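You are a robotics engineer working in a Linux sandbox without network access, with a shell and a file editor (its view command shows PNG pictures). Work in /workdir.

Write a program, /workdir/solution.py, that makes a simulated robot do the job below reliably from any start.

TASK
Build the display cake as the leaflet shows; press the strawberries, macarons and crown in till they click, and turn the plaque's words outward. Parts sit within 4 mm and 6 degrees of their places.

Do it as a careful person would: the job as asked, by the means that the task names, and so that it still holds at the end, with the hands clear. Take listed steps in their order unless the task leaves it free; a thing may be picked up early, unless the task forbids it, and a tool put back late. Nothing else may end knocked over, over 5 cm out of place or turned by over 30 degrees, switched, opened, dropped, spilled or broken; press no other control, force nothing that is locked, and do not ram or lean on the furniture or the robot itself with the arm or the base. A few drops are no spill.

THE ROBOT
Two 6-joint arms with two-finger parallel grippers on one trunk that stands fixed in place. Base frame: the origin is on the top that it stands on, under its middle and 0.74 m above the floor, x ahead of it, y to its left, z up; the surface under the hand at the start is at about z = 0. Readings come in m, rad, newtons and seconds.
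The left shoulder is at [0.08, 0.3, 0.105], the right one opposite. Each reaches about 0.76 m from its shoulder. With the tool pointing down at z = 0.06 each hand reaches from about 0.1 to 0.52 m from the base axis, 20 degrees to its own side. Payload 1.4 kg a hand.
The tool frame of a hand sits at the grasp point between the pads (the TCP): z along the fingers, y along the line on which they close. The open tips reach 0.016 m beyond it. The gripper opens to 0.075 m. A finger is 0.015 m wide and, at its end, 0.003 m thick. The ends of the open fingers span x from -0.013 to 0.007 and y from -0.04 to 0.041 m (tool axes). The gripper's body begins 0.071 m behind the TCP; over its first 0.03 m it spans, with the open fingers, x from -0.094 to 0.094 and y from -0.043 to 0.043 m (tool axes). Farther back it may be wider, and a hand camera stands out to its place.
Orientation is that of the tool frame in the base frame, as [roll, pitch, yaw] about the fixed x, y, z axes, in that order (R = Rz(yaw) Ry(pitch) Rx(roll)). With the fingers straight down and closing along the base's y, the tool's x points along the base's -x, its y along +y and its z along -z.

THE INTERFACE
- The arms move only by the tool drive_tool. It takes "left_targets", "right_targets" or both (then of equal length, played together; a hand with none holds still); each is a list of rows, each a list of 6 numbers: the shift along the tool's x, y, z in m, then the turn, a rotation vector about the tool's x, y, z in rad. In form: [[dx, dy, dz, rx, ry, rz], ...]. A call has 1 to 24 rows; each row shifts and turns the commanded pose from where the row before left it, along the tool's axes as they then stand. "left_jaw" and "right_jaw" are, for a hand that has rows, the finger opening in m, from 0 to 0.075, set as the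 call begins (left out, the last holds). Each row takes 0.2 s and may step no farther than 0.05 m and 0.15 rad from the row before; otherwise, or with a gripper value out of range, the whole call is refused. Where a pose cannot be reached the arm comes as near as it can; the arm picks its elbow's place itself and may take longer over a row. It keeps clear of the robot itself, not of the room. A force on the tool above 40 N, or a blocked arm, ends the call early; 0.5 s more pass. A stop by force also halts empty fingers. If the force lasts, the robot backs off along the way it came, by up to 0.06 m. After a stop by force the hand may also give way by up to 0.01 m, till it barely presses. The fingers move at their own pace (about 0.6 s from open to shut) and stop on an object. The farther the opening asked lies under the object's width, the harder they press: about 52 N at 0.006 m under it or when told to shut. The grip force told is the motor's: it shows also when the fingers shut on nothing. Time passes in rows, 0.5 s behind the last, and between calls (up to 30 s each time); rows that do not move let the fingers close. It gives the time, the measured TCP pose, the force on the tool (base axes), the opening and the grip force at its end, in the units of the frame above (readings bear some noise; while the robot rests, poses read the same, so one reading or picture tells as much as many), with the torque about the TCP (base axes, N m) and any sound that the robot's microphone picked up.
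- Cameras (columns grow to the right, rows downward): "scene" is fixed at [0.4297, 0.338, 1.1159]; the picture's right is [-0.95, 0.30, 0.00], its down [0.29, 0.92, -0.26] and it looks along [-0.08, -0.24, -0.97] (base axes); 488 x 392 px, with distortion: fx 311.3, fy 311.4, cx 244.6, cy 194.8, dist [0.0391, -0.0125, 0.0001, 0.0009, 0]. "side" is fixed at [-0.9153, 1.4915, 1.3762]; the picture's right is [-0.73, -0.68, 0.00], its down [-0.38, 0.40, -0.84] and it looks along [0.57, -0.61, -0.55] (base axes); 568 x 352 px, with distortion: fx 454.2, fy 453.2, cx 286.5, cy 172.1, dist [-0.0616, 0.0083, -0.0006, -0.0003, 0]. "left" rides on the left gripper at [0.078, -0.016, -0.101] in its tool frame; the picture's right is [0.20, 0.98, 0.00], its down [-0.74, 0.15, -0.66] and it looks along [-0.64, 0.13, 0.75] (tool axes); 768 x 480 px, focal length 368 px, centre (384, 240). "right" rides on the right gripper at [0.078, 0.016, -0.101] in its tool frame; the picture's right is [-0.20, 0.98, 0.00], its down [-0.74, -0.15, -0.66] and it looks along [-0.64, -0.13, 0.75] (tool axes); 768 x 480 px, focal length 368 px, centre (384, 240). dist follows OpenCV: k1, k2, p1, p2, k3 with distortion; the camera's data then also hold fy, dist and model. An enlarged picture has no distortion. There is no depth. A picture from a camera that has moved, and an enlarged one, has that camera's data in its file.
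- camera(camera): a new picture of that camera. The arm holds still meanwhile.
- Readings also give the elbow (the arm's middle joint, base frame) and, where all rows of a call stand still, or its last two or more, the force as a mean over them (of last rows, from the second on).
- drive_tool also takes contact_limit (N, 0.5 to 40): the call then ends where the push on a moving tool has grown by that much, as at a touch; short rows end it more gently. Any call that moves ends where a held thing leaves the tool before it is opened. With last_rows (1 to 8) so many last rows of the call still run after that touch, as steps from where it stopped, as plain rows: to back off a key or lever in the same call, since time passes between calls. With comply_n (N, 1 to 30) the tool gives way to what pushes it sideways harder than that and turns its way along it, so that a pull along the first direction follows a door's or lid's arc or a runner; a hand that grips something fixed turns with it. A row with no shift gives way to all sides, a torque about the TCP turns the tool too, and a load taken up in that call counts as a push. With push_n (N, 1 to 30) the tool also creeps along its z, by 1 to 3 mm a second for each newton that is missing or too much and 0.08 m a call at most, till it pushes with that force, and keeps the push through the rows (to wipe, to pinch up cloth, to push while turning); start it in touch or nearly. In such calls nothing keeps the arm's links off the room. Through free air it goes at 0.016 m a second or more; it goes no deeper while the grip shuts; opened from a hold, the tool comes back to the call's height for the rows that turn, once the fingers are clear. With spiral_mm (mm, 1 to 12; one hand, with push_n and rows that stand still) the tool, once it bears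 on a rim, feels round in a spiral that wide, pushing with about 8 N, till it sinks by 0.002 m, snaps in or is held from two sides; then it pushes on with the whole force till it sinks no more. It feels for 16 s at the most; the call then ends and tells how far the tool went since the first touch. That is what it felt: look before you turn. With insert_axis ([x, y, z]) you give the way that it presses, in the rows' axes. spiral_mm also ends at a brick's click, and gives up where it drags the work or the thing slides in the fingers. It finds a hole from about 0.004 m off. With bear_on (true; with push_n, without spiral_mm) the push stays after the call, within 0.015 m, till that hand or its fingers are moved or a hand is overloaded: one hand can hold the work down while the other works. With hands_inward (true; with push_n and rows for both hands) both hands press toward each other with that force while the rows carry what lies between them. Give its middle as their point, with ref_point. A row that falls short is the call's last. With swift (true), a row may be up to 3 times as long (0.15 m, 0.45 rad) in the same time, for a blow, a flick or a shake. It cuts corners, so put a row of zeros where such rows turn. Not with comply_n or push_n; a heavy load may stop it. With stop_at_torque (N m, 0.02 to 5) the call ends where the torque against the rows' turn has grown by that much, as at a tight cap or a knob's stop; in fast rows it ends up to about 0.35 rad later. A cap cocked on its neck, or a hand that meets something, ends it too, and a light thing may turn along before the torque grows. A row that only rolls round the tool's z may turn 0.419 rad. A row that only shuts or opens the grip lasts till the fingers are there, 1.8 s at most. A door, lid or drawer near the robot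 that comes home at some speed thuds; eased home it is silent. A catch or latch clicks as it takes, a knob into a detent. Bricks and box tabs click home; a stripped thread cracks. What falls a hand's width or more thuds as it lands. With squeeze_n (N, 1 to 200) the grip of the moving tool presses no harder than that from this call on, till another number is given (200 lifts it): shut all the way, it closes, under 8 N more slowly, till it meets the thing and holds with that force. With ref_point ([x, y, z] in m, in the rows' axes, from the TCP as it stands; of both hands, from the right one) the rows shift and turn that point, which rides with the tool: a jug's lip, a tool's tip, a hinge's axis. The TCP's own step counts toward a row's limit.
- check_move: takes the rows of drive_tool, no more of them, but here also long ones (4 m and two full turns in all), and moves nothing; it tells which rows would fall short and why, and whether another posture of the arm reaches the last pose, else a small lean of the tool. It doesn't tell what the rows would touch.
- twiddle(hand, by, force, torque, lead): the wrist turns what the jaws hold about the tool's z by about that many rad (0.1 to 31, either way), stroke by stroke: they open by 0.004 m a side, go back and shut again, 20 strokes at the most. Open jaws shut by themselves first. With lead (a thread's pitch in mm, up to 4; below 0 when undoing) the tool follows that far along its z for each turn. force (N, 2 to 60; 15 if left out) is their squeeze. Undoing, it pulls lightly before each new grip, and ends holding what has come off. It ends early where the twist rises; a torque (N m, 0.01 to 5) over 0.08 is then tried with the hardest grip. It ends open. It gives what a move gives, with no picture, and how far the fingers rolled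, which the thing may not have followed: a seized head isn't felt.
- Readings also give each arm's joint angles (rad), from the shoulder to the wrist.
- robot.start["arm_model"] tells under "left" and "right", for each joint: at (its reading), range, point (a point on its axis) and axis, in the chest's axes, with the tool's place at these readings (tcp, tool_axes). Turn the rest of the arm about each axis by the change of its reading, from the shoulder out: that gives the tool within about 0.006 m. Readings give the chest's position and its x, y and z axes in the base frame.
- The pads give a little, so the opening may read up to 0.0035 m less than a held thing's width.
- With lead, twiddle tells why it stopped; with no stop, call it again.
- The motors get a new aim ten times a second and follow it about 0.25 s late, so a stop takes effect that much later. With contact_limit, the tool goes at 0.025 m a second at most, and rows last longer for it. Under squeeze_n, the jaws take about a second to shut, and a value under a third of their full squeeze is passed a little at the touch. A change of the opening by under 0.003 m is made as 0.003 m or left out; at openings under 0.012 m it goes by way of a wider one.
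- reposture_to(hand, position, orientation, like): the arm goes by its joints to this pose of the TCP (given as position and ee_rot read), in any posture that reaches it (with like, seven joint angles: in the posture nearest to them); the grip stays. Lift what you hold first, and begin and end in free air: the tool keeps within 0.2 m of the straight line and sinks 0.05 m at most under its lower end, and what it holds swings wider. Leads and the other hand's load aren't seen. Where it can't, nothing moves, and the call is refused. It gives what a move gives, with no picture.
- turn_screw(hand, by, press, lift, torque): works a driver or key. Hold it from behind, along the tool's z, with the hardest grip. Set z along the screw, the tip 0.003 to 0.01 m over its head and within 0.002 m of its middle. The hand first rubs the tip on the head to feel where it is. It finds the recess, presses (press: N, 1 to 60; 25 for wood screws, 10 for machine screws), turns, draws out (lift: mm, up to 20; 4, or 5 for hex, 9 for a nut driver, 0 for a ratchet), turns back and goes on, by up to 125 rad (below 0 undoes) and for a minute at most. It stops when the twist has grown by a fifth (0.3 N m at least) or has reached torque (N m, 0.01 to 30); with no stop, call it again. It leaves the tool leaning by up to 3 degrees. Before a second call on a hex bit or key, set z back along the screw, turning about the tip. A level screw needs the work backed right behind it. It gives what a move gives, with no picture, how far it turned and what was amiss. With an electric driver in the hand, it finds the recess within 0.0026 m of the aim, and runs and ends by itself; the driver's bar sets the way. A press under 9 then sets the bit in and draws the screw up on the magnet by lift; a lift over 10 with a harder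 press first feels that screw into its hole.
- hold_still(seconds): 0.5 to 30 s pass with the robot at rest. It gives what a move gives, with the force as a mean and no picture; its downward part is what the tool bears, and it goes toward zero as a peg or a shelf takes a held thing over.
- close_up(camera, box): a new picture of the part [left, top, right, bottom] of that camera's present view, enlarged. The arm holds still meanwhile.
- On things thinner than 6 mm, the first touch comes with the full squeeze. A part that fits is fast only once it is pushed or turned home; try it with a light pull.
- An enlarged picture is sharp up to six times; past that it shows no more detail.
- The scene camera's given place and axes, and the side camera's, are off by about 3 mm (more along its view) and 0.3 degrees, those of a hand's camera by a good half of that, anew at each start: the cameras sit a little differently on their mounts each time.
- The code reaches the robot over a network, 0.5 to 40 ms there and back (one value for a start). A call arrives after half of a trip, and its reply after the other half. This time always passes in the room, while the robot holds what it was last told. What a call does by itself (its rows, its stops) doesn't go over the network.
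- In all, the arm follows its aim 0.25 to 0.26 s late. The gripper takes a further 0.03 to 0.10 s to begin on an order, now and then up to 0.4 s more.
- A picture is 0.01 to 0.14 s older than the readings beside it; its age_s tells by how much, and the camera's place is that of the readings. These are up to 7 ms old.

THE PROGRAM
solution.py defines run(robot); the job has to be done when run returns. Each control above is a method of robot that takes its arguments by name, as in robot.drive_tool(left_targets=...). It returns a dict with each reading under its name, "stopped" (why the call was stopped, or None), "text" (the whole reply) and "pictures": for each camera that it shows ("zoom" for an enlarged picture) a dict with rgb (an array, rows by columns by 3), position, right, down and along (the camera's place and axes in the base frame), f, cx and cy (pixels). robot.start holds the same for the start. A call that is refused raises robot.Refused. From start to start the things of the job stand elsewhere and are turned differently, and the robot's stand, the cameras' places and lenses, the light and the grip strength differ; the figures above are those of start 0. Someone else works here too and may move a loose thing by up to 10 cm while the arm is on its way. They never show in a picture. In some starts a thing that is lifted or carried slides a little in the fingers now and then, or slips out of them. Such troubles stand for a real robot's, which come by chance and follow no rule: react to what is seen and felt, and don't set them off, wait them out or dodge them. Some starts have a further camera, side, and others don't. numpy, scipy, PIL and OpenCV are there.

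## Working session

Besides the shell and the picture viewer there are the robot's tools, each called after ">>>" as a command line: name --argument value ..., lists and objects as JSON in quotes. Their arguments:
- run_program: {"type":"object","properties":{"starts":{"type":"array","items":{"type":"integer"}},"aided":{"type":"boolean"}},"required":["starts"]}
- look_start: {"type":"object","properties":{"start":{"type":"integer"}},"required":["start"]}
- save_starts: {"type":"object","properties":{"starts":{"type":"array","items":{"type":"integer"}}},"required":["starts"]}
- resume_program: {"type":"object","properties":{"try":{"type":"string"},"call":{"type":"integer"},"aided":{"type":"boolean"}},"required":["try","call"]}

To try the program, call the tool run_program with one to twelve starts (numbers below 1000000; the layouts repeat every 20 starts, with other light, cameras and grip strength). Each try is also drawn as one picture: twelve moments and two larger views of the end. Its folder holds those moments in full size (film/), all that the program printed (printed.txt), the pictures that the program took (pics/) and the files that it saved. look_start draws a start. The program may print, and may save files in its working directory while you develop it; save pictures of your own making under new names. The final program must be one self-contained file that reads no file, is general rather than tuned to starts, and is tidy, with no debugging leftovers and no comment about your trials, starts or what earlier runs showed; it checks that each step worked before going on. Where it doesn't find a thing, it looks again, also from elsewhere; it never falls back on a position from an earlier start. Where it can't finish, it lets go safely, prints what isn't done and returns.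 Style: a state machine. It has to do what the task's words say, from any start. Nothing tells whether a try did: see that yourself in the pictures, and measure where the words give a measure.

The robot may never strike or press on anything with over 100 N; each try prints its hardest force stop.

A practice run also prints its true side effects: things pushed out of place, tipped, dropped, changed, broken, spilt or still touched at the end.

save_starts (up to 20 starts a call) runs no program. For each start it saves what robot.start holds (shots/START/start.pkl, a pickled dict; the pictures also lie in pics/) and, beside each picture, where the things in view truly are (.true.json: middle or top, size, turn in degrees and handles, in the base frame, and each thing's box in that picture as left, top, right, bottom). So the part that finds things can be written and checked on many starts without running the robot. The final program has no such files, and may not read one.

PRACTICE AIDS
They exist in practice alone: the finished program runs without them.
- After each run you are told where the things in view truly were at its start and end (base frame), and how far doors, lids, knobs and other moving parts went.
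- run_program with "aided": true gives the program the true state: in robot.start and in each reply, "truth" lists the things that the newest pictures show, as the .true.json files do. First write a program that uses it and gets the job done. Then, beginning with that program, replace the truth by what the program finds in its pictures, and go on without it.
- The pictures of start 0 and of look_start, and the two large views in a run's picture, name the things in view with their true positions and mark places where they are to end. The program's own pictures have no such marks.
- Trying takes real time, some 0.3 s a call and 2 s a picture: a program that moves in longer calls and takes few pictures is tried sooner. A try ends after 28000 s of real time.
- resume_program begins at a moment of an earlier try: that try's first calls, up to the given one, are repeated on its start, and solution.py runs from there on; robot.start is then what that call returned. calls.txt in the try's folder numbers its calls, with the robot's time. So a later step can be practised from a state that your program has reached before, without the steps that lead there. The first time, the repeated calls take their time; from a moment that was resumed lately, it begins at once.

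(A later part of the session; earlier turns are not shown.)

```bash
cd /workdir && sed -n 215,515p src/c_vision.py; cat dev/t60.py; cat dev/mk.sh; cat dev/debug.py
```

```text
def step_sizes(values, at, span):
    """Along axis 1: the mean of span values before each index in at, less the mean of span values after it."""
    total = np.concatenate([np.zeros_like(values[:, :1]), np.cumsum(values, 1)], 1)
    return (total[:, at] - total[:, at - span] - total[:, at + span + 1] + total[:, at + 1]) / span


def find_edges(view, pixels, normals, inside, outside, reach):
    """Along each normal, the offset of the best edge, and its strength: up to 1 with the right colours, else 0.5."""
    if not len(pixels):
        return np.zeros(0), np.zeros(0)
    step = max(0.5, reach / 16)
    half, span = int(round(reach / step)), max(int(round(2.5 / step)), 2)
    along = np.arange(-half - span, half + span + 1) * step
    line = pixels[:, None] + along[:, None] * normals[:, None]
    tangent = normals[:, None, ::-1] * [1, -1]
    rgb = sum(sample(view.rgb, line + k * tangent) for k in (-1, 0, 1)) / 3
    odds = colour_odds(rgb, view.white)
    rows, at = np.arange(len(pixels)), np.arange(span, span + 2 * half + 1)
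    inner, outer = odds[rows, :, inside], odds[rows, :, outside] * (outside != UNKNOWN)[:, None]
    drop = np.clip(step_sizes(inner - 0.5 * outer, at, span), -0.5, 1) * (inside != outside)[:, None]
    jump = np.linalg.norm(step_sizes(rgb, at, span), axis=-1)
    score = 0.6 * drop * np.minimum(jump / 15, 1) + 0.5 * jump ** 2 / (jump ** 2 + 18 ** 2) * (jump + 60) / (jump + 90)
    best = np.argmax(score * (1 - 0.35 * (along[at] / reach) ** 2), 1)
    window = at[best][:, None] + np.arange(-span, span + 1)
    colours = rgb[rows[:, None], window]
    slope = np.maximum(np.einsum("nkc,nc->nk", np.diff(colours, axis=1), colours[:, -1] - colours[:, 0]), 0) ** 2 + 1e-9
    return np.sum(slope * (along[window][:, 1:] - step / 2), 1) / slope.sum(1), np.clip(score[rows, best], 0, 1)


class Fit:
    """A pose found in pictures, with its information matrix and the share of the outline that was seen there."""

    def __init__(self, pose, information, share, count):
        self.pose, self.information, self.share, self.count = pose, information, share, count


def fit_pose(views, shape, pose, others=(), reaches=(8, 4, 2.5), prior=None, spread=(0.02,) * 3 + (0.3,) * 3,
             creases=False):
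    """Move a pose till the shape's outline lies on the colour edges of the views.

    The pose is drawn to prior (or to where it began) within spread: six deviations, or a weight matrix.
    """
    prior = pose if prior is None else prior
    stiffness = np.diag(1 / np.square(spread)) if np.ndim(spread) == 1 else spread
    information, share, count = np.zeros((6, 6)), 0.0, 0
    for reach in reaches:
        matches = []
        for view in views:
            points, normals, inside, outside = outline(view, shape, pose, others, creases and reach < 5)
            pixels = view.project(apply(pose, points))
            offset, strength = find_edges(view, pixels, normals, inside, outside, reach)
            found, due = pixels + offset[:, None] * normals, np.where(inside == outside, 0.25, 1)
            matches.append((view, points, normals, found, strength, due))
        count = sum(len(match[1]) for match in matches)
        if count < 8:
            return Fit(pose, np.zeros((6, 6)), 0.0, count)
        for scale in np.geomspace(reach / 2, max(reach / 5, 0.6), 4):
            information, gradient, seen = np.zeros((6, 6)), np.zeros(6), 0.0
            for view, points, normals, found, strength, due in matches:
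                world = apply(pose, points)
                pixels = view.project(world)
                error = np.sum((found - pixels) * normals, 1)
                depth = view.depth(world)
                pull = np.c_[normals * view.f, -np.sum(normals * (pixels - view.centre), 1)] / depth[:, None]
                pull = pull @ view.pose[:3, :3].T
                J = np.c_[pull, np.cross(world - pose[:3, 3], pull)]
                weight = np.where(strength > 0.08, strength, 0) / (1 + (error / scale) ** 2) ** 2 / (1 + scale ** 2)
                information += J.T @ (J * weight[:, None])
                gradient += J.T @ (weight * error)
                seen += np.sum(due * np.minimum(strength / (0.1 + 0.2 * due), 1) * (np.abs(error) < 1.2))
            pose = nudged(pose, np.linalg.solve(information + stiffness, gradient + stiffness @ difference(prior, pose)))
            share = seen / sum(match[-1].sum() for match in matches)
    return Fit(pose, information, share, count)


def best_shift(view, shape, pose, others=(), reach=60, rolls=(0.0,)):
    """Swing a pose about the camera, by up to reach pixels, to where its colours agree best with the picture."""
    corners = view.project(apply(pose, shape.points))
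    low, high = np.maximum(corners.min(0), -reach), np.minimum(corners.max(0), view.size + reach)
    if np.any(high - low < 4):
        return pose
    pitch = max(np.sqrt(np.prod(high - low) / 6000), 1.0)
    pixels = np.stack(np.meshgrid(*(np.arange(a, b, pitch) for a, b in zip(low, high))), -1).reshape(-1, 2)
    body, _, colour, _ = view.first_hits(view.rays(pixels), [(shape, pose)] + list(others))
    groups = [np.nonzero((body == 0) & (colour == c))[0] for c in set(shape.colours) - {DARK}]
    groups = [g[::max(len(g) // 100, 1)] for g in groups if len(g) > 5]
    if not groups:
        return pose
    weight = np.concatenate([np.full(len(g), min(1, len(g) / 40) / len(g)) for g in groups])
    pixels, colour = pixels[np.concatenate(groups)], colour[np.concatenate(groups)]
    step = max(reach / 15, 1.0)
    odds = ndimage.uniform_filter(view.odds, (int(step) | 1, int(step) | 1, 1))
    shifts = np.stack(np.meshgrid(*[np.arange(-15, 16) * step] * 2), -1).reshape(-1, 2)
    middle, best = pixels.mean(0), (-np.inf, None, None)
    for roll in rolls:
        moved = np.rint(middle + (pixels - middle) @ rot(2, roll)[:2, :2].T + shifts[:, None]).astype(int)
        u, v = np.clip(moved[..., 0], 0, view.size[0] - 1), np.clip(moved[..., 1], 0, view.size[1] - 1)
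        score = np.where(view.shows(moved), odds[v, u, colour] + 0.2 * odds[v, u, DARK], 0.2) @ weight
        if score.max() > best[0]:
            best = (score.max(), shifts[score.argmax()], roll)
    before, after = view.rays(middle), view.rays(middle + best[1])
    R = turn(after * best[2]) @ swing(before, after)
    return frame(R, view.eye - R @ view.eye) @ pose


def edge_grain(view, blur):
    """The direction across the edge at each pixel, as a complex number of twice that angle and of size up to 1."""
    level = cv2.GaussianBlur(np.log(view.rgb + 25), (0, 0), blur)
    slope = blur * (cv2.Sobel(level, -1, 1, 0, scale=1 / 8) + 1j * cv2.Sobel(level, -1, 0, 1, scale=1 / 8))
    return np.sum(slope ** 2, -1) / (np.sum(np.abs(slope) ** 2, -1) + 0.0013) * (view.covered == 0)


class Evidence:
    """What a view says for (+1) or against (-1) a part at each pixel, given the known bodies."""

    def __init__(self, view, ground, bodies):
        self.view, self.bodies = view, bodies
        bodies = sorted(bodies, key=lambda body: -np.linalg.norm(apply(body[1], body[0].centre) - view.eye))
        self.expected, standing = view.paint(ground + bodies), view.paint(bodies)
        screened = cv2.dilate(np.uint8(view.paint(view.screens) != UNKNOWN), np.ones((3, 3))) > 0
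        agrees = np.take_along_axis(view.odds, standing[..., None], -1)[..., 0] * (standing != UNKNOWN)
        self.least = np.where(screened, -0.1, -1 + 0.7 * np.maximum(agrees, view.odds[..., DARK])).astype(np.float32)
        self._maps = {}

    def of(self, colour):
        if colour not in self._maps:
            explained = cv2.dilate(np.uint8(self.expected == colour), np.ones((5, 5))) > 0
            marked = self.view.odds[..., WHITE] if colour in (BROWN, BLUE) else 0  # lettering and stripes
            votes = np.clip(2 * self.view.odds[..., colour] + marked - 1, self.least, np.where(explained, 0.1, 1))
            self._maps[colour] = np.float32(votes * (self.view.covered == 0))
        return self._maps[colour]

    def grain(self):
        return ndimage.gaussian_filter(edge_grain(self.view, 0.8), 0.8)

    def colours(self, kind, pose, reach=0):
        """For each shift by up to reach pixels, the votes within a part less those just outside it; and its area."""
        image = self.view.paint([(kind.shape, pose)])
        inside = np.uint8(image != UNKNOWN)
        near, far = (cv2.dilate(inside, cv2.getStructuringElement(cv2.MORPH_ELLIPSE, (k, k))) for k in (3, 9))
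        x, y, width, height = cv2.boundingRect(far)
        scores, area = np.zeros((2 * reach + 1,) * 2), max(int(inside.sum()), 1)
        terms = [(self.of(colour), image == colour, 1 if colour == kind.colour else 1.5)
                 for colour in set(np.unique(image)) - {UNKNOWN, DARK}]
        terms += [(np.maximum(self.of(kind.colour), 0), far > near, -area / max(np.sum(far > near), 1))] * bool(width)
        for votes, mask, weight in terms:
            scores += weight * cv2.matchTemplate(np.pad(votes, reach)[y:y + height + 2 * reach, x:x + width + 2 * reach],
                                                 np.float32(mask[y:y + height, x:x + width]), cv2.TM_CCORR)
        return scores, area

    def edges(self, kind, pose, reach):
        """How well the picture's edges run along a part's outline, for each shift by up to reach pixels."""
        points, normals, _, _ = outline(self.view, kind.shape, pose, self.bodies, True, 120)
        u, v = np.rint(self.view.project(apply(pose, points))).astype(int).T
        windows = np.lib.stride_tricks.sliding_window_view(np.pad(self.grain, reach), (2 * reach + 1,) * 2)
        return np.tensordot((normals @ [1, -1j]) ** 2, windows[v, u], 1).real / (len(points) + 20)


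def resting_poses(kind, place, level, tilts):
    """Every way, in coarse steps, in which a part can rest at some tilts on a level, with its middle over a place."""
    poses = []
    for tilt in tilts:
        if kind.period:
            turns = np.arange(0, kind.period, 0.17)
        else:
            turns = np.linspace(0, 2 * np.pi, max(int(round(22 * np.sin(tilt))), 1), endpoint=False)
        for R in rot(2, turns) @ rot(1, tilt):
            lift = level - (kind.shape.points @ R[2]).min()
            poses.append(frame(R, np.r_[place[:2] - (R @ kind.shape.centre)[:2], lift]))
    return poses


def turned(kind, a, b):
    """The angle between two poses of a part, leaving out turns about the axis of a round one."""
    return np.linalg.norm(difference(a, b)[3:]) if kind.period else angle_between(a[:3, 2], b[:3, 2])


class Sighting:
    """A part's pose as seen in a view, with the shares of its outline and of its area that the view bears out."""

    def __init__(self, pose=None, share=0.0, quality=0.0):
        self.pose, self.share, self.quality = pose, share, quality

    def __bool__(self):
        return bool(self.quality > (-0.1 if self.share < 0.85 else -0.4) and self.share + min(self.quality, 0.6) / 2 > 0.72)

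    @property
    def rank(self):
        return self.share * (1 + 1.3 * self.quality)

    @property
    def distinct(self):
        """Whether it is good enough for a part that wasn't expected there."""
        return self.quality > (0.3 if self.share < 0.8 else 0.1) and self.share + min(self.quality, 0.6) > 0.85


def peg_shown(view, kind, pose, bodies):
    """How far a view bears out (+1) or belies (-1) the edges of a peg that should show in front of its part."""
    points, normals, inside, outside = outline(view, kind.shape, pose, bodies)
    due = (points[:, 2] < -0.002) & (inside == WHITE) & (outside == kind.colour)
    _, strength = find_edges(view, view.project(apply(pose, points[due])), normals[due], inside[due], outside[due], 3)
    return np.sum(np.sign(strength - 0.5)) / (due.sum() + 8)


def upturned(kind, pose):
    """The poses in which a part looks nearly the same although it is upside down."""
    return [pose @ frame(rot(0, np.pi), kind.high * UP)] * (kind is MACARON)


def recognise(view, kind, poses, ground, bodies, spread, level=True, expected=None):
    """The best of several poses after fitting its outline; each may shift, level or across the view, within spread.

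    The expected pose, where there is one, wins unless another is clearly better; the more so if that is turned far from it.
    """
    poses = [pose @ spin for pose in poses for spin in kind.spins]
    middle, reach = np.mean([apply(pose, kind.shape.centre) for pose in poses], 0), 1.7 * max(spread[:3])
    radius = 1.25 * kind.shape.radius + reach
    if view.depth(middle) < radius / 2:
        return Sighting()
    pitch = min(kind.shape.radius / 32, 0.001)
    evidence, steps = Evidence(view.window(middle, radius, int(2 * radius / pitch)), ground, bodies), int(reach / pitch)
    shifts = np.stack(np.meshgrid(*[np.arange(-steps, steps + 1)] * 2), -1).reshape(-1, 2)
    colours = [evidence.colours(kind, pose, steps) for pose in poses]
    usual_area, coarse = np.mean([area for _, area in colours]), []
    for pose, (votes, _) in zip(poses, colours):
        centre = apply(pose, kind.shape.centre)
        pixels = evidence.view.project(centre) + shifts
        moves = (evidence.view.on_level(pixels, centre[2]) if level
                 else view.eye + evidence.view.rays(pixels) * np.linalg.norm(centre - view.eye)) - centre
        scores = (votes / usual_area + 1.5 * evidence.edges(kind, pose, steps)).ravel()
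        scores -= 0.03 * np.sum((moves / spread[:3]) ** 2, 1)
        coarse.append((scores.max(), shifted(pose, moves[scores.argmax()]), pose))
    coarse.sort(key=lambda entry: -entry[0])
    detail = max(2 / pitch, 20 / kind.drums[:, 0].max())
    fine = view.window(middle, radius, int(2 * radius * min(view.f / view.depth(middle), detail)))
    pixel, starts = fine.f / evidence.view.f, []
    for score, pose, prior in coarse:
        new_tilt = level and all(abs(pose[2, 2] - other[2, 2]) > 0.05 for other, _, _ in starts)
        if score >= coarse[0][0] - 0.4 and (len(starts) < 4 or new_tilt) and all(
                turned(kind, pose, other) > 0.25 or np.linalg.norm((pose - other)[:3, 3]) > 0.008 for other, _, _ in starts):
            starts.append((pose, prior, max(3 * pixel, 4)))
    if expected is not None:
        starts.append((expected, min(poses, key=lambda pose: turned(kind, pose, expected)), max(2 * pixel, 4)))
    ranked = []
    for pose, prior, first_reach in starts:
        reaches = [*np.geomspace(first_reach, 2.5, int(2 * np.log(first_reach)) + 1), 2.5]
        favour = 0 if expected is None else 0.03 * (pose is expected) - 0.2 * (angle_between(pose[:3, 2], expected[:3, 2]) > 2)
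        weights = np.diag(1 / np.array(spread))
        if not kind.period:
            weights[3:, 3:] -= 0.9 * weights[3:, 3:] @ np.outer(pose[:3, 2], pose[:3, 2])
        fit = fit_pose([fine], kind.shape, pose, bodies, reaches, prior, weights.T @ weights, pixel > 1.2)
        votes, area = evidence.colours(kind, fit.pose)
        rank = fit.share * (1 + 1.3 * votes.max() / usual_area) + favour + 0.5 * peg_shown(fine, kind, fit.pose, bodies)
        ranked.append((rank, Sighting(fit.pose, fit.share, votes.max() / area)))
    return max(ranked, key=lambda entry: entry[0])[1]


def values_at(view, image, points, unseen, *channel):
    """The values of an image where a view shows some points."""
    pixels = view.project(points)
    u, v = (np.clip(np.rint(pixels[..., k]), 0, view.size[k] - 1).astype(int) for k in (0, 1))
    return np.where(view.shows(pixels), image[(v, u, *channel)], unseen)


def best_level_pose(poses, score):
    return poses[np.argmax(np.concatenate([score(batch) for batch in np.array_split(poses, len(poses) // 2000 + 1)]))]


def cake_score(view, near):
    """A function that tells how well the cake's colours agree with a view, for poses about one that is near."""
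    corners = view.project(apply(near, CAKE.points))
    rays = view.rays(np.stack(np.meshgrid(*np.linspace(corners.min(0), corners.max(0), 45).T), -1).reshape(-1, 2))
    _, _, colour, depth = view.first_hits(rays, [(CAKE, near)])
    groups = [np.nonzero(colour == c)[0] for c in set(CAKE.colours)]
    groups = [g[::len(g) // 60 + 1] for g in groups if len(g) > 12]
    weight, chosen = np.concatenate([np.full(len(g), 1 / len(g)) for g in groups]), np.concatenate(groups)
    points = apply(inverse(near), view.eye + rays[chosen] * depth[chosen, None])
    return lambda poses: values_at(view, view.odds, apply(poses, points), 0.35, colour[chosen]) @ weight


def station_score(view, near, blur):
    """A function that tells how well a view, blurred by so many metres, shows the station's edges and holes at poses."""
    scale = view.f / view.depth(near[:3, 3])
    cx, cy = 2 * view.centre + 1
    view = View(dict(rgb=cv2.resize(view.rgb, None, fx=2, fy=2), f=2 * view.f, cx=cx, cy=cy),
                view.pose, view.white, covered=cv2.resize(view.covered, None, fx=2, fy=2))
    grain = ndimage.gaussian_filter(edge_grain(view, 1.6), 2 * scale * blur)
    level = np.log(view.rgb.mean(-1) + 10)
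    darkness = np.minimum(ndimage.gaussian_filter(level, 0.012 * scale) - ndimage.gaussian_filter(level, 0.006 * scale), 0.3)
    edges = np.abs(STATION.edge_n1[:, 2] + STATION.edge_n2[:, 2] - 0.9) < 0.6
    points = STATION.edge_at[edges]
    along = unit(view.project(apply(near, points + 0.1 * STATION.edge_step[edges])) - view.project(apply(near, points)))
    holes = np.array([(*at, top) for at, _, top in BOSSES if at not in CANDLE_BOSSES]) / 1000
    return lambda poses: (-(values_at(view, grain, apply(poses, points), 0) @ (along @ [1, -1j]) ** 2).real
                          + 0.02 / blur * values_at(view, darkness, apply(poses, holes), 0).sum(1))


def level_poses(x, y, yaw):
    x, y, yaw = (a.ravel() for a in np.meshgrid(x, y, yaw))
    return frame(rot(2, yaw), np.c_[x, y, 0 * x])
exec(open('dev/lib.py').read())
fs=sorted(glob.glob('runs/030_start1016/d*_scene_*.pkl'))[:3]
ims=[]
for f in fs:
    d=load(f);S=shapes()
    items=[(S[n],T) for n,T in d['items']]+[(RACKS,d['station']),(STATION,d['station'])]
    ims.append(draw(d['view'],items,scale=1.5))
for n,T in d['items']:
    if n=='pillar': print(apply(T,PILLAR.shape.centre),apply(inverse(d['station'])@T,PILLAR.shape.centre))
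print(d['view'].eye,d['station'][:2,3],yaw_of(d['station']))
import json
j=json.load(open('runs/030_start1016/pics/000_scene.json'));print(j['position'],j['along'],j['f'])
st=pickle.load(open('dev/stations.pkl','rb'));print(st[16])
mont(ims,2,1,'view/a.png')
#!/bin/sh
cd /workdir; cat src/*.py dev/debug.py "$@" > solution.py; python3 -m py_compile solution.py


# ======== DEV ONLY
import pickle,time,traceback
np.set_printoptions(precision=1,suppress=True,linewidth=220)
DBG=dict(n=0,body=None,t0=time.time())
def mm(x): return np.round(np.asarray(x)*1000,1)
STORY=open('story.txt','w');_print=print
def say(*a): _print('[%4.0f]'%DBG['body'].reply['t'],*a,flush=True,file=STORY)
def print(*a): _print(*a,flush=True);_print(*a,flush=True,file=STORY)
def _draw(view,items,others=()):
    im=np.ascontiguousarray(np.clip(view.rgb[...,::-1],0,255)).astype('u1')
    for shape,pose in items:
        pts,n,i,o=outline(view,shape,pose,others,shape.radius<0.1,400)
        if not len(pts): continue
        px=view.project(apply(pose,pts));off,st=find_edges(view,px,n,i,o,3)
        for p,of,s in zip(px,off,st):
            cv2.circle(im,(int(round(p[0])),int(round(p[1]))),1,(255,0,0) if s>0.15 and abs(of)<1.2 else (255,0,255),-1)
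    return im
def dump(tag,view,items,extra=None):
    DBG['n']+=1;name='d%03d_%s'%(DBG['n'],tag)
    pass
    names={id(k.shape):k.name for k in KINDS};names.update({id(CAKE):'cake',id(RACKS):'racks',id(STATION):'station',id(FINGER_SHAPES[0]):'f0',id(FINGER_SHAPES[1]):'f1',id(PALM_SHAPE):'palm'})
    pickle.dump(dict(jpg=cv2.imencode('.jpg',view.rgb.astype('u1'),[cv2.IMWRITE_JPEG_QUALITY,98,cv2.IMWRITE_JPEG_SAMPLING_FACTOR,cv2.IMWRITE_JPEG_SAMPLING_FACTOR_444])[1],f=view.f,centre=view.centre,pose=view.pose,white=view.white,covered=np.packbits(view.covered),screens=[(names.get(id(s)),T) for s,T in view.screens],items=[(names.get(id(s)),T) for s,T in items],extra=extra,truth=DBG['body'].robot.last_truth,
        bodies=[(names.get(id(s)),T) for s,T in DBG['world'].bodies()],station=DBG['world'].station),open(name+'.pkl','wb'))
    return name
class Spy:
    def __init__(s,robot): s._r=robot;s.last_truth=robot.start.get('truth');s.log=open('log.txt','w')
    def __getattr__(s,k):
        f=getattr(s._r,k)
        if not callable(f) or k=='Refused': return f
        def g(**kw):
            r=f(**kw)
            if r.get('truth'): s.last_truth=r['truth']
            if k not in('camera','close_up'):
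                s.log.write('%s %s\n%s\n'%(k,{a:(len(b) if 'targets' in a else b) for a,b in kw.items()},' | '.join(l for l in r['text'].split('\n') if not any(w in l for w in('joint angles','elbow','chest','ee_rot','truth')))));s.log.flush()
            return r
        return g
_B=Body.__init__
def _binit(self,robot): _B(self,Spy(robot));DBG['body']=self;self.reply=robot.start
Body.__init__=_binit
_W=World.__init__
def _winit(self): _W(self);DBG['world']=self
World.__init__=_winit
_hv=Body.hand_view
def _hand_view(self,arm,points=None):
    DBG['view']=_hv(self,arm,points);return DBG['view']
Body.hand_view=_hand_view
def tilt(T): return round(float(np.degrees(angle_between(T[:3,2],UP))))
def truth_of(kind,pose):
    L=[t for t in DBG['body'].robot.last_truth or [] if kind.name in t['name']]
    if not L or 'truth' not in DBG['body'].robot.start: return ''
    c=apply(pose,kind.shape.centre-0.0025*UP*(kind is CANDLE));t=min(L,key=lambda t:np.linalg.norm(c-t['centre']))
    ck=[k for k in DBG['body'].robot.start['truth'] if 'display' in k['name']][0]
    C=DBG['cake0']@inverse(frame(rot(2,np.radians(ck['yaw']+90)),np.r_[ck['centre'][:2],0])@frame(p=[0.025,0,0]))
    return 'TRUE err %s tilt %d/%d'%(mm(c-apply(C,t['centre'])),tilt(pose),t['tilt'])
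def wrap(cls,name):
    def deco(f):
        orig=getattr(cls,name)
        setattr(cls,name,lambda self,*a,**k:f(orig,self,*a,**k))
    return deco
@wrap(Arm,'update')
def _(o,self,reply): o(self,reply);self.force=np.array(reply[self.hand+'_force'])
def wsum(w): return {k.name:w.missing(k) for k in KINDS if w.missing(k)},'cake',mm(w.cake[:2,3]),'tilts',' '.join('%s%d'%(p.kind.name[:2],tilt(p.pose)) for p in w.parts if p.loose and p.kind not in(TIER,))
@wrap(Eyes,'first_survey')
def _(o,self): o(self);DBG['cake0']=self.world.cake;say('survey',*wsum(self.world))
@wrap(Eyes,'survey')
def _(o,self,*a,**k): r=o(self,*a,**k);say('resurvey',a or k or '',*wsum(self.world));return r
@wrap(Eyes,'search')
def _(o,self,views):
    o(self,views)
    for k,v in views.items(): dump('scene_'+k,v,[(p.kind.shape,p.pose) for p in self.world.parts if not p.holder])
@wrap(Eyes,'calibrate')
def _(o,self,arm,*a): o(self,arm,*a);say('calib',arm.hand,arm.calibrated,mm(arm.errors).round(),arm.calibrate(),arm.white.round())
_rc=recognise
def recognise(*a,**k):
    DBG['s']=_rc(*a,**k);return DBG['s']
def sq(s): return '%sq%.2f sh%.2f'%('' if s else 'NONE ',s.quality,s.share)
@wrap(Eyes,'part_from_hand')
def _(o,self,arm,part):
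    prior=part.pose;r=o(self,arm,part);s=DBG['s'];k=part.kind;P=prior if s.pose is None else s.pose
    n=dump('look_'+k.name,DBG['view'],[(k.shape,P)],dict(prior=prior))
    say(n,sq(s),'moved %s turned %.0f %s'%(mm(apply(P,k.shape.centre)-apply(prior,k.shape.centre)),np.degrees(angle_between(P[:3,2],prior[:3,2])),truth_of(k,P)))
    return r
@wrap(Eyes,'part_in_hand')
def _(o,self,arm,h):
    s=o(self,arm,h);k=h.part.kind;prior=inverse(arm.tool)@h.tool@h.hold;P=prior if s.pose is None else s.pose
    n=dump(('held_' if h is arm else 'offered_')+k.name,DBG['view'],[(k.shape,P)],dict(prior=prior,tool=arm.tool,width=h.width,holder=h.tool))
    say(n,'w%.1f'%(h.width*1000),sq(s),'moved %s angle %.0f->%.0f side %s %s'%(mm(apply(P,k.shape.centre)-apply(prior,k.shape.centre)),np.degrees(hold_angle(prior)),np.degrees(hold_angle(P)),np.degrees(P[1,2]).round(1),truth_of(k,arm.tool@P)))
    return s
_fp=fit_pose
def fit_pose(views,shape,*a,**k):
    f=_fp(views,shape,*a,**k);DBG['fit']=(shape,f);return f
@wrap(Eyes,'seat_from_hand')
def _(o,self,arm,seat):
    p=o(self,arm,seat);sh,f=DBG['fit'];n=dump('seat',DBG['view'],[(sh,f.pose)])
    say(n,'sh %.2f n %d'%(f.share,f.count),mm(difference(p,self.world.cake@seat.local)));return p
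@wrap(World,'in_seat')
def _(o,self,view,seat):
    r=o(self,view,seat);s=DBG['s'];prior=self.cake@seat.local;P=prior if s.pose is None else s.pose
    n=dump('check_'+seat.kind.name,view,[(seat.kind.shape,P)],dict(prior=prior))
    say(n,r,sq(s),mm(difference(P,prior)).round(),'nominal',truth_of(seat.kind,prior));return r
@wrap(Eyes,'read_words')
def _(o,self,part):
    r=o(self,part);say(dump('words',DBG['view'],[(PLAQUE.shape,part.pose)]),r);return r
@wrap(Body,'note')
def _(o,self,reply):
    o(self,reply);self.reply=reply;extra=[l for l in reply['text'].split('\n') if 'out of reach' in l or not l.startswith(('left','right','t:','chest','stops so','truth'))]
    if DBG.get('push') is not None:
        a=DBG['push'];DBG['trace'].append('%.0fN %.1f%s'%(a.force[2],1000*(a.tool[2,3]-DBG['z0']),'*' if extra else ''))
    if extra: say('   >>',' | '.join(extra)[:200])
    return reply
@wrap(Body,'bear_down')
def _(o,self,arm,point,forces):
    DBG['push']=arm;DBG['trace']=['%.0fN %.1f'%(arm.force[2],1000*(arm.tool[2,3]-DBG['z0']))]
    r=o(self,arm,point,forces);DBG['push']=None;say('   bear',', '.join(DBG['trace']));return r
@wrap(Job,'lower')
def _(o,self,arm,tool,kind):
    DBG['z0']=tool[2,3];r=o(self,arm,tool,kind);say('   lower',r,mm(difference(arm.tool,tool)).round(1));return r
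@wrap(Job,'take')
def _(o,self,arm,part,plan):
    before=arm.tool;r=o(self,arm,part,plan);say('   take','w %.1f'%(arm.width*1000),'F',arm.force,'shift',mm(difference(arm.tool,before))[:3],'sag',mm(arm.sag),'lead',mm(arm.lead));return r
def _state(name):
    @wrap(Job,name)
    def _(o,self):
        t=time.process_time()
        if name=='press': DBG['z0']=self.seat.part.pose[2,3]+self.seat.kind.high+0.016
        r=o(self);p=self.plan
        if r in(State.PICK,State.PLACE,State.HAND_OVER):
            say(r.name,p.arm.hand,(p.part.kind.name+' tilt %d at %s'%(tilt(p.part.pose),mm(p.part.middle).round())) if r is State.PICK else '' if r is State.HAND_OVER else 'seat %d'%self.world.seats.index(self.seat),
                'merit %.1f angle %.0f w %.0f tool tilt %d'%(p.merit,np.degrees(hold_angle(p.hold)),p.width*1000,180-tilt(p.tool)),'cpu %.1f'%(time.process_time()-t))
        elif r not in(State.CHOOSE,State.INSPECT,State.CHECK): say(r.name)
        return r
for _n in State:
    if _n is not State.DONE: _state(_n.name.lower())
@wrap(Job,'choose')
def _(o,self):
    if self.body.reply['t']>1900: self.step=State.FINISH;return State.FINISH
    return o(self)
@wrap(Body,'follow')
def _(o,self,arm,path,jaw=None,leeway=0.025):
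    t=arm.touching
    try: o(self,arm,path,jaw,leeway)
    finally:
        m=(arm.tool-arm.tool_at(arm.aim))[:3,3]
        if not t and np.linalg.norm(m)>0.6*leeway: say('   LAG',arm.hand,mm(m),'of',leeway*1000,'sag',mm(arm.sag),'lead',mm(arm.lead))
```

```bash
cd /workdir && cat dev/t62.py; cat dev/t61.py; cat dev/ed.py; cat dev/lib.py; cat dev/sum2.sh; ls runs | cut -c1-3 | sort -u | tr '\n' ' '; du -sh runs
```

```text
import glob,re,collections,numpy as np
c=collections.defaultdict(list)
for f in sorted(glob.glob('runs/0[23]*_start*/story.txt')):
    L=open(f).read().split('\n')
    for i,l in enumerate(L):
        m=re.search(r'_held_(\w+) w(\S+) q.*moved \[(.*?)\] angle (\S+)->(\S+)',l)
        if m and 'take w' in L[i-1]:
            v=np.array(m[3].split(),float);c[m[1],round(int(m[4])/30)*30].append((v@[-0.6,0,0.8],v@[0.8,0,0.6],float(m[2])))
for k in sorted(c):
    a=np.array(c[k])
    if len(a)>3: print(k,len(a),'along %.1f+-%.1f across %.1f+-%.1f w %.1f'%(np.median(a[:,0]),a[:,0].std(),np.median(a[:,1]),a[:,1].std(),np.median(a[:,2])))
import glob,re,collections
rows=[]
for f in sorted(glob.glob('runs/0[23]*_start*/story.txt')):
    L=open(f).read().split('\n');ang=None;kind=None
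    for i,l in enumerate(L):
        m=re.search(r'_held_(\w+) .*angle \S+->(\S+)',l)
        if m: kind,ang=m[1],int(m[2])
        m=re.search(r'HAND_OVER (\w+) +merit (\S+) angle (\S+)',l)
        if m:
            res='ok';lag=0;mv=''
            for x in L[i+1:i+10]:
                if '_held_' in x: break
                if 'LAG' in x and 'of 9' in x: lag+=1
                if 'offered' in x: mv=re.search(r'd\d+',x)[0]
                if x.startswith('hand_over'): res=x[15:45];break
            rows.append((kind,round(ang/10)*10,int(m[3]),res,lag,f.split('/')[1].replace('start','')[1:]+mv))
c=collections.defaultdict(list)
for k,a,b,res,lag,f in rows: c[k,a,b].append('.' if res=='ok' and not lag else 'L(%s)'%f if res=='ok' else 'X(%s %s)'%(f,res.split()[2][:6]))
for k in sorted(c): print(k,''.join(c[k]))
def sub(f,a,b,n=1):
    f=[x for x in __import__('glob').glob('/workdir/src/%s_*.py'%f)][0] if len(f)==1 else f
    s=open(f).read();assert s.count(a)>=1,(f,a);assert n==0 or s.count(a)==n,(f,a,s.count(a));open(f,'w').write(s.replace(a,b))
def between(f,a,b,new):
    f=[x for x in __import__('glob').glob('/workdir/src/%s_*.py'%f)][0] if len(f)==1 else f
    s=open(f).read();assert s.count(a)==1,(a,s.count(a));i=s.index(a);j=s.index(b,i+1) if b else len(s);open(f,'w').write(s[:i]+new+s[j:])
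import pickle,sys,glob,time
sys.path.insert(0,'/workdir/dev')
for _f in sorted(glob.glob('/workdir/src/*.py')): exec(compile(open(_f).read(),_f,'exec'))
from mont import mont
np.set_printoptions(precision=4,suppress=True,linewidth=200)
def draw(view,items,others=(),scale=1):
    im=np.ascontiguousarray(view.rgb[...,::-1]).astype('u1')
    if scale!=1: im=cv2.resize(im,None,fx=scale,fy=scale,interpolation=cv2.INTER_CUBIC)
    for shape,pose in items:
        pts,n,i,o=outline(view,shape,pose,others,shape.radius<0.1,1500)
        if not len(pts): continue
        px=view.project(apply(pose,pts));off,st=find_edges(view,px,n,i,o,3)
        for p,of,s in zip(px,off,st):
            p=(p+0.5)*scale-0.5
            cv2.circle(im,(int(round(p[0])),int(round(p[1]))),1,(255,0,0) if s>0.15 and abs(of)<1.2 else (255,0,255),-1)
    return im
def survey(s): return pickle.load(open(f'/workdir/runs/{"005" if s<10 else "006"}_start{s}/survey.pkl','rb'))
def true_cake(tr): return frame(rot(2,np.radians(tr[0]['yaw']+90)),np.r_[tr[0]['centre'][:2],0])@frame(p=[0.025,0,0])
PAL=np.array([(255,255,255),(0,0,255),(0,200,0),(255,80,0),(255,120,255),(20,40,110),(0,190,255),(140,220,230),(150,170,170),(90,110,140),(40,40,40),(255,255,0)],'u1')
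def labels(v): return PAL[v.odds.argmax(-1)]
def shapes():
    S={k.name:k.shape for k in KINDS};S.update(cake=CAKE,racks=RACKS,station=STATION,f0=FINGER_SHAPES[0],f1=FINGER_SHAPES[1],palm=PALM_SHAPE);return S
def load(path):
    if not path.endswith('.pkl'): path=glob.glob(path+'*.pkl')[0]
    d=pickle.load(open(path,'rb'));S=shapes()
    if 'jpg' in d: d['rgb']=cv2.imdecode(d['jpg'],1)
    v=View(dict(rgb=d['rgb'],f=d['f'],cx=d['centre'][0]+0.5,cy=d['centre'][1]+0.5),d['pose'],d['white'],[(S[n],T@frame(p=[0,{'f0':.0015,'f1':-.0015}.get(n,0)*('012_' in path),0])) for n,T in d['screens']])
    v.covered=np.unpackbits(d['covered'])[:v.covered.size].reshape(v.covered.shape)
    d['view']=v;d['bodies']=[(S[n],T) for n,T in d['bodies']]
    if d['items']: d['name'],d['pose']=d['items'][0];d['kind']={k.name:k for k in KINDS}.get(d['name'])
    return d
def bundle(make,x0,sx,obs,rounds=6,reaches=(6,4,3,2.5,2.5,2.5),verbose=True):
    """obs: list of [view,pose]; make(x)->pieces"""
    x=np.array(x0,float);sx=np.array(sx,float)
    for r in range(rounds):
        sh=Shape(make(x),0.0008);alt=[Shape(make(x+0.01*e),0.0008) for e in np.eye(len(x))]
        H=np.diag(1/sx**2);g=(np.array(x0)-x)/sx**2;shares=[]
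        for o in obs:
            v=o[0];f=fit_pose([v],sh,o[1],reaches=(reaches[r],reaches[r]),creases=True,spread=(0.01,)*3+(0.2,)*3);o[1]=f.pose;shares.append(f.share)
            pts,n,i,out=outline(v,sh,o[1],(),True,900);W=apply(o[1],pts);px=v.project(W);off,st=find_edges(v,px,n,i,out,reaches[r])
            w=np.where(st>0.08,st,0)/(1+(off/(reaches[r]/2.5))**2)**2
            from scipy.spatial import cKDTree
            # derivative: move points with nearest hull vertices
            d,j=cKDTree(sh.points).query(pts,2);wt=1/(d+1e-5);wt/=wt.sum(1,keepdims=True)
            Jx=np.stack([np.sum((v.project(apply(o[1],pts+np.einsum('nk,nkc->nc',wt,(a.points-sh.points)[j])))-px)*n,1)/0.01 for a in alt],1)
            Jp=np.stack([np.sum((v.project(apply(nudged(o[1],e*1e-5),pts))-px)*n,1)/1e-5 for e in np.eye(6)],1)
            A=Jp.T@(Jp*w[:,None])+np.diag([1e4]*3+[25]*3);B=Jx.T@(Jp*w[:,None]);K=B@np.linalg.inv(A)
            H+=Jx.T@(Jx*w[:,None])-K@B.T;g+=Jx.T@(w*off)-K@(Jp.T@(w*off))
        x=x+np.linalg.solve(H,g)
        if verbose and r in(0,rounds-1): print(x.round(2),np.round(shares,2))
    print('sd',np.sqrt(np.diag(np.linalg.inv(H))).round(2))
    return x,Shape(make(x),0.0008)
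def D(run,n):
    r,s=run.split('_');return load('/workdir/runs/%03d_start%s/d%03d_'%(int(r),s,int(n)))
def bundle2(make,x0,sx,obs,reaches=(8,6,4,3,2.5,2.5)):
    """obs: [view,pose,prior,spread,others]"""
    from scipy.spatial import cKDTree
    x=np.array(x0,float);sx=np.array(sx,float)
    for r in reaches:
        sh=Shape(make(x),0.0008);alt=[Shape(make(x+0.01*e),0.0008) for e in np.eye(len(x))]
        H=np.diag(1/sx**2);g=(np.array(x0)-x)/sx**2;shares=[]
        for o in obs:
            v=o[0];f=fit_pose([v],sh,o[1],o[4],(r,r),o[2],o[3],True);o[1]=f.pose;shares.append(f.share)
            pts,n,i,out=outline(v,sh,o[1],o[4],True,900);W=apply(o[1],pts);px=v.project(W);off,st=find_edges(v,px,n,i,out,r)
            w=np.where(st>0.08,st,0)/(1+(off/(r/2.5))**2)**2/(1+max(r/5,.6)**2)
            d,j=cKDTree(sh.points).query(pts,2);wt=1/(d+1e-5);wt/=wt.sum(1,keepdims=True)
            Jx=np.stack([np.sum((v.project(apply(o[1],pts+np.einsum('nk,nkc->nc',wt,(a.points-sh.points)[j])))-px)*n,1)/0.01 for a in alt],1)
            Jp=np.stack([np.sum((v.project(apply(nudged(o[1],e*1e-5),pts))-px)*n,1)/1e-5 for e in np.eye(6)],1)
            A=Jp.T@(Jp*w[:,None])+np.diag(1/np.square(o[3]));B=Jx.T@(Jp*w[:,None]);K=B@np.linalg.inv(A)
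            gp=Jp.T@(w*off)+difference(o[2],o[1])/np.square(o[3])
            H+=Jx.T@(Jx*w[:,None])-K@B.T;g+=Jx.T@(w*off)-K@gp
        x=x+np.linalg.solve(H,g)
    print(x.round(2),np.round(shares,2),'sd',np.sqrt(np.diag(np.linalg.inv(H))).round(2))
    return x,Shape(make(x),0.0008)
def true_poses(d,kind,run):
    """upright true poses (program's frame) of a kind in a dump"""
    d1=D(run,1);ck=[t for t in d1['truth'] if 'display' in t['name']][0];C=d1['bodies'][0][1]@inverse(true_cake([ck]))
    return [(C@frame(rot(2,np.radians(t['yaw'])),np.array(t['centre'])-UP*((kind.low+kind.high)/2+0.0005)),t['tilt']) for t in d['truth'] if kind.name in t['name']]
#!/bin/sh
# only the unusual items of a run
python3 dev/sum.py "$@" | tr -d '\n' | sed 's/==/\n==/g; s/  */ /g' | python3 -c "
import sys,re
for l in sys.stdin:
    it=l.strip().split('|')
    print('|'.join(x for x in it if not re.fullmatch(r' \d+ \w+ [LR]-?\d+\(-?\d+\)( H-?\d+)? P\d+\(-?\d+\) in( snap)? ?',re.sub(r' (\d+_held:NONE|LAG\S.*?of \S+|\d+_\w+\(e[0-7] t\d+/\d+\))','',x))))
"
002 003 004 005 006 007 008 009 010 011 012 013 014 015 016 017 018 019 020 021 022 023 024 025 026 027 028 029 030 8.1G	runs
```

```bash
cd /workdir && grep -n -i "plaque" runs/030_start1018/story.txt | head -3; awk '/READ/{f=1} f' runs/030_start1018/story.txt | cut -c1-220 | head -70
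```

```text
285:[1014] d163_look_plaque q0.19 sh1.00 moved [ 0.9  0.3 -0.1] turned 0 TRUE err [ 0.5  0.  -0.1] tilt 0/0
287:[1014] PICK left plaque tilt 0 at [253. 322.  30.] merit -5.0 angle 20 w 6 tool tilt 20 cpu 0.2
288:[1019] d165_look_plaque q0.34 sh0.78 moved [-1.7 -1.3  0.2] turned 0 TRUE err [-1.1 -1.2  0.1] tilt 0/0
[1005] READ
[1014] d163_look_plaque q0.19 sh1.00 moved [ 0.9  0.3 -0.1] turned 0 TRUE err [ 0.5  0.  -0.1] tilt 0/0
[1014] d164_words True
[1014] PICK left plaque tilt 0 at [253. 322.  30.] merit -5.0 angle 20 w 6 tool tilt 20 cpu 0.2
[1019] d165_look_plaque q0.34 sh0.78 moved [-1.7 -1.3  0.2] turned 0 TRUE err [-1.1 -1.2  0.1] tilt 0/0
[1023]    >> stopped in row 1 (left hand): the force on the tool passed its limit at 40 N (the readings are from after the stop); the commanded pose is now the measured one
[1023]    take w 7.0 F [ 0.1  0.3 -0.2] shift [-1.  -0.6  0.8] sag [-15.1  -0.6  -1.3  -7.3   2.4  -8.1] lead [0. 0. 0. 0. 0. 0.]
[1024] d166_held_plaque w7.0 q0.27 sh0.67 moved [ 5.9 -3.3 21.4] angle 20->20 side -4.5 TRUE err [-1.  -1.7 23.3] tilt 5/1
[1024] PLACE left seat 18 merit -1.5 angle 20 w 9 tool tilt 20 cpu 0.3
[1030] d167_seat sh 0.94 n 157 [ 0.3  0.   0.1  2.2 -0.9 -2.5]
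[1030] d168_held_plaque w7.0 NONE q-0.45 sh0.21 moved [-0.2  3.3 -0.1] angle 20->20 side -1.0 TRUE err [   1.8 -345.1   43.7] tilt 4/0
[1031] d169_seat sh 0.91 n 187 [ 0.2  0.3  0.1  1.5 -1.2 -2.7]
[1031] d170_held_plaque w7.0 NONE q-0.51 sh0.58 moved [5.6 0.5 1.9] angle 20->23 side -1.9 TRUE err [   1.1 -334.5   15.8] tilt 4/0
[1043]    bear 2N -2.1, 1N -7.7, 0N -8.3
[1043]    lower True [-3.1  5.8 -8.3 16.3  4.1 -0.9]
[1061] d171_check_plaque False NONE q-0.38 sh0.31 [  0.   2.   4. 169.  22.   3.] nominal TRUE err [   1.3 -341.5   -2. ] tilt 0/0
[1062] d172_check_plaque False NONE q-0.40 sh0.26 [ -0.   3.   4. 162.  16.   1.] nominal TRUE err [   1.3 -341.5   -2. ] tilt 0/0
[1064] d173_check_plaque False NONE q-0.33 sh0.31 [ 0.  0.  0. -4.  4.  2.] nominal TRUE err [   1.3 -341.5   -2. ] tilt 0/0
check: the plaque isn't in its seat
[1064] REVIEW
[1069] resurvey  {} cake [392.2  -5.9] tilts pl0
[1069] READ
[1074] d177_look_plaque NONE q-0.28 sh0.48 moved [ 19.3   7.2 -17.9] turned 97 TRUE err [  20.6 -334.2  -19.9] tilt 97/0
[1074] d178_words False
[1074] SEARCH
[1079] d179_check_plaque False NONE q-0.49 sh0.77 [ 1. -0. -0. -1. 15.  1.] nominal TRUE err [   1.2 -341.6   -2. ] tilt 0/0
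[1079] resurvey {'behind': True} {} cake [392.2  -5.9] tilts pl0
[1079] READ
[1088] d183_look_plaque NONE q-0.05 sh0.33 moved [ 22.7  -2.  -10.2] turned 25 TRUE err [246.8   1.7 -10.2] tilt 25/0
[1088] d184_words False
[1088] SEARCH
[1092] d185_check_plaque False NONE q-0.26 sh0.79 [ -2.  -0.  -0.   4. -32.  -8.] nominal TRUE err [   1.2 -341.6   -2. ] tilt 0/0
[1092] resurvey ('side',) {} cake [392.2  -5.9] tilts pl0
[1092] READ
[1096] d189_look_plaque NONE q-0.02 sh0.36 moved [ 24.1  -0.8 -10. ] turned 25 TRUE err [246.2   5.3 -10. ] tilt 25/0
[1096] d190_words False
[1096] SEARCH
[1100] d191_check_plaque False NONE q0.00 sh0.00 [0. 0. 0. 0. 0. 0.] nominal TRUE err [   1.2 -341.6   -2. ] tilt 0/0
[1100] READ
[1103] d192_look_plaque q0.16 sh1.00 moved [-0.8 -1.2 -0.2] turned 0 TRUE err [-0.2 -0.2 -0.2] tilt 0/0
[1103] d193_words True
[1103] PICK left plaque tilt 0 at [249. 320.  30.] merit -5.1 angle 10 w 6 tool tilt 10 cpu 0.1
[1109] d194_look_plaque q0.17 sh0.78 moved [-0.5 -0.6  0.1] turned 0 TRUE err [-0.7 -0.8 -0.2] tilt 0/0
[1113]    take w 5.1 F [ 0.9 -0.1  3.3] shift [-0.  -0.2 -0.8] sag [-18.8 -11.7   6.2  -3.5  -0.2 -10.7] lead [ 4.1  9.9  9.3 -7.3 -8.7  5.9]
[1114] d195_held_plaque w5.1 q0.11 sh0.78 moved [-0.9  0.  -0.6] angle 10->10 side 0.1 TRUE err [-1.  -2.  -0.5] tilt 0/1
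[1114] PLACE left seat 18 merit -1.4 angle 10 w 7 tool tilt 10 cpu 0.4
[1120] d196_seat sh 0.90 n 185 [ 0.6 -0.5 -0.1 -0.5 -2.2 -2.5]
[1120] d197_held_plaque w5.1 q0.16 sh0.93 moved [ 0.2 -0.2 -0.2] angle 10->10 side 0.1 TRUE err [-1.2 -0.5  0.2] tilt 0/1
[1121] d198_seat sh 0.76 n 204 [ 0.5  0.6 -0.   1.6 -3.1 -5.8]
[1121] d199_held_plaque w5.1 q0.20 sh0.78 moved [0.4 0.4 0.2] angle 10->10 side -0.2 TRUE err [-0.3 -0.4  0.3] tilt 0/0
[1135]    bear 2N 0.5, 4N 0.2, 3N 0.5
[1135]    lower True [  0.2   0.6   0.5 -19.9 -12.1   6.2]
[1165] d200_check_plaque True q0.28 sh1.00 [ -0.   1.   0.  -6.   6. -14.] nominal TRUE err [-1.9 -0.6  0. ] tilt 0/0
[1165] REVIEW
[1170] resurvey  {} cake [392.2  -5.8] tilts 
[1170] FINISH
[1175] DONE
The cake is built.
```

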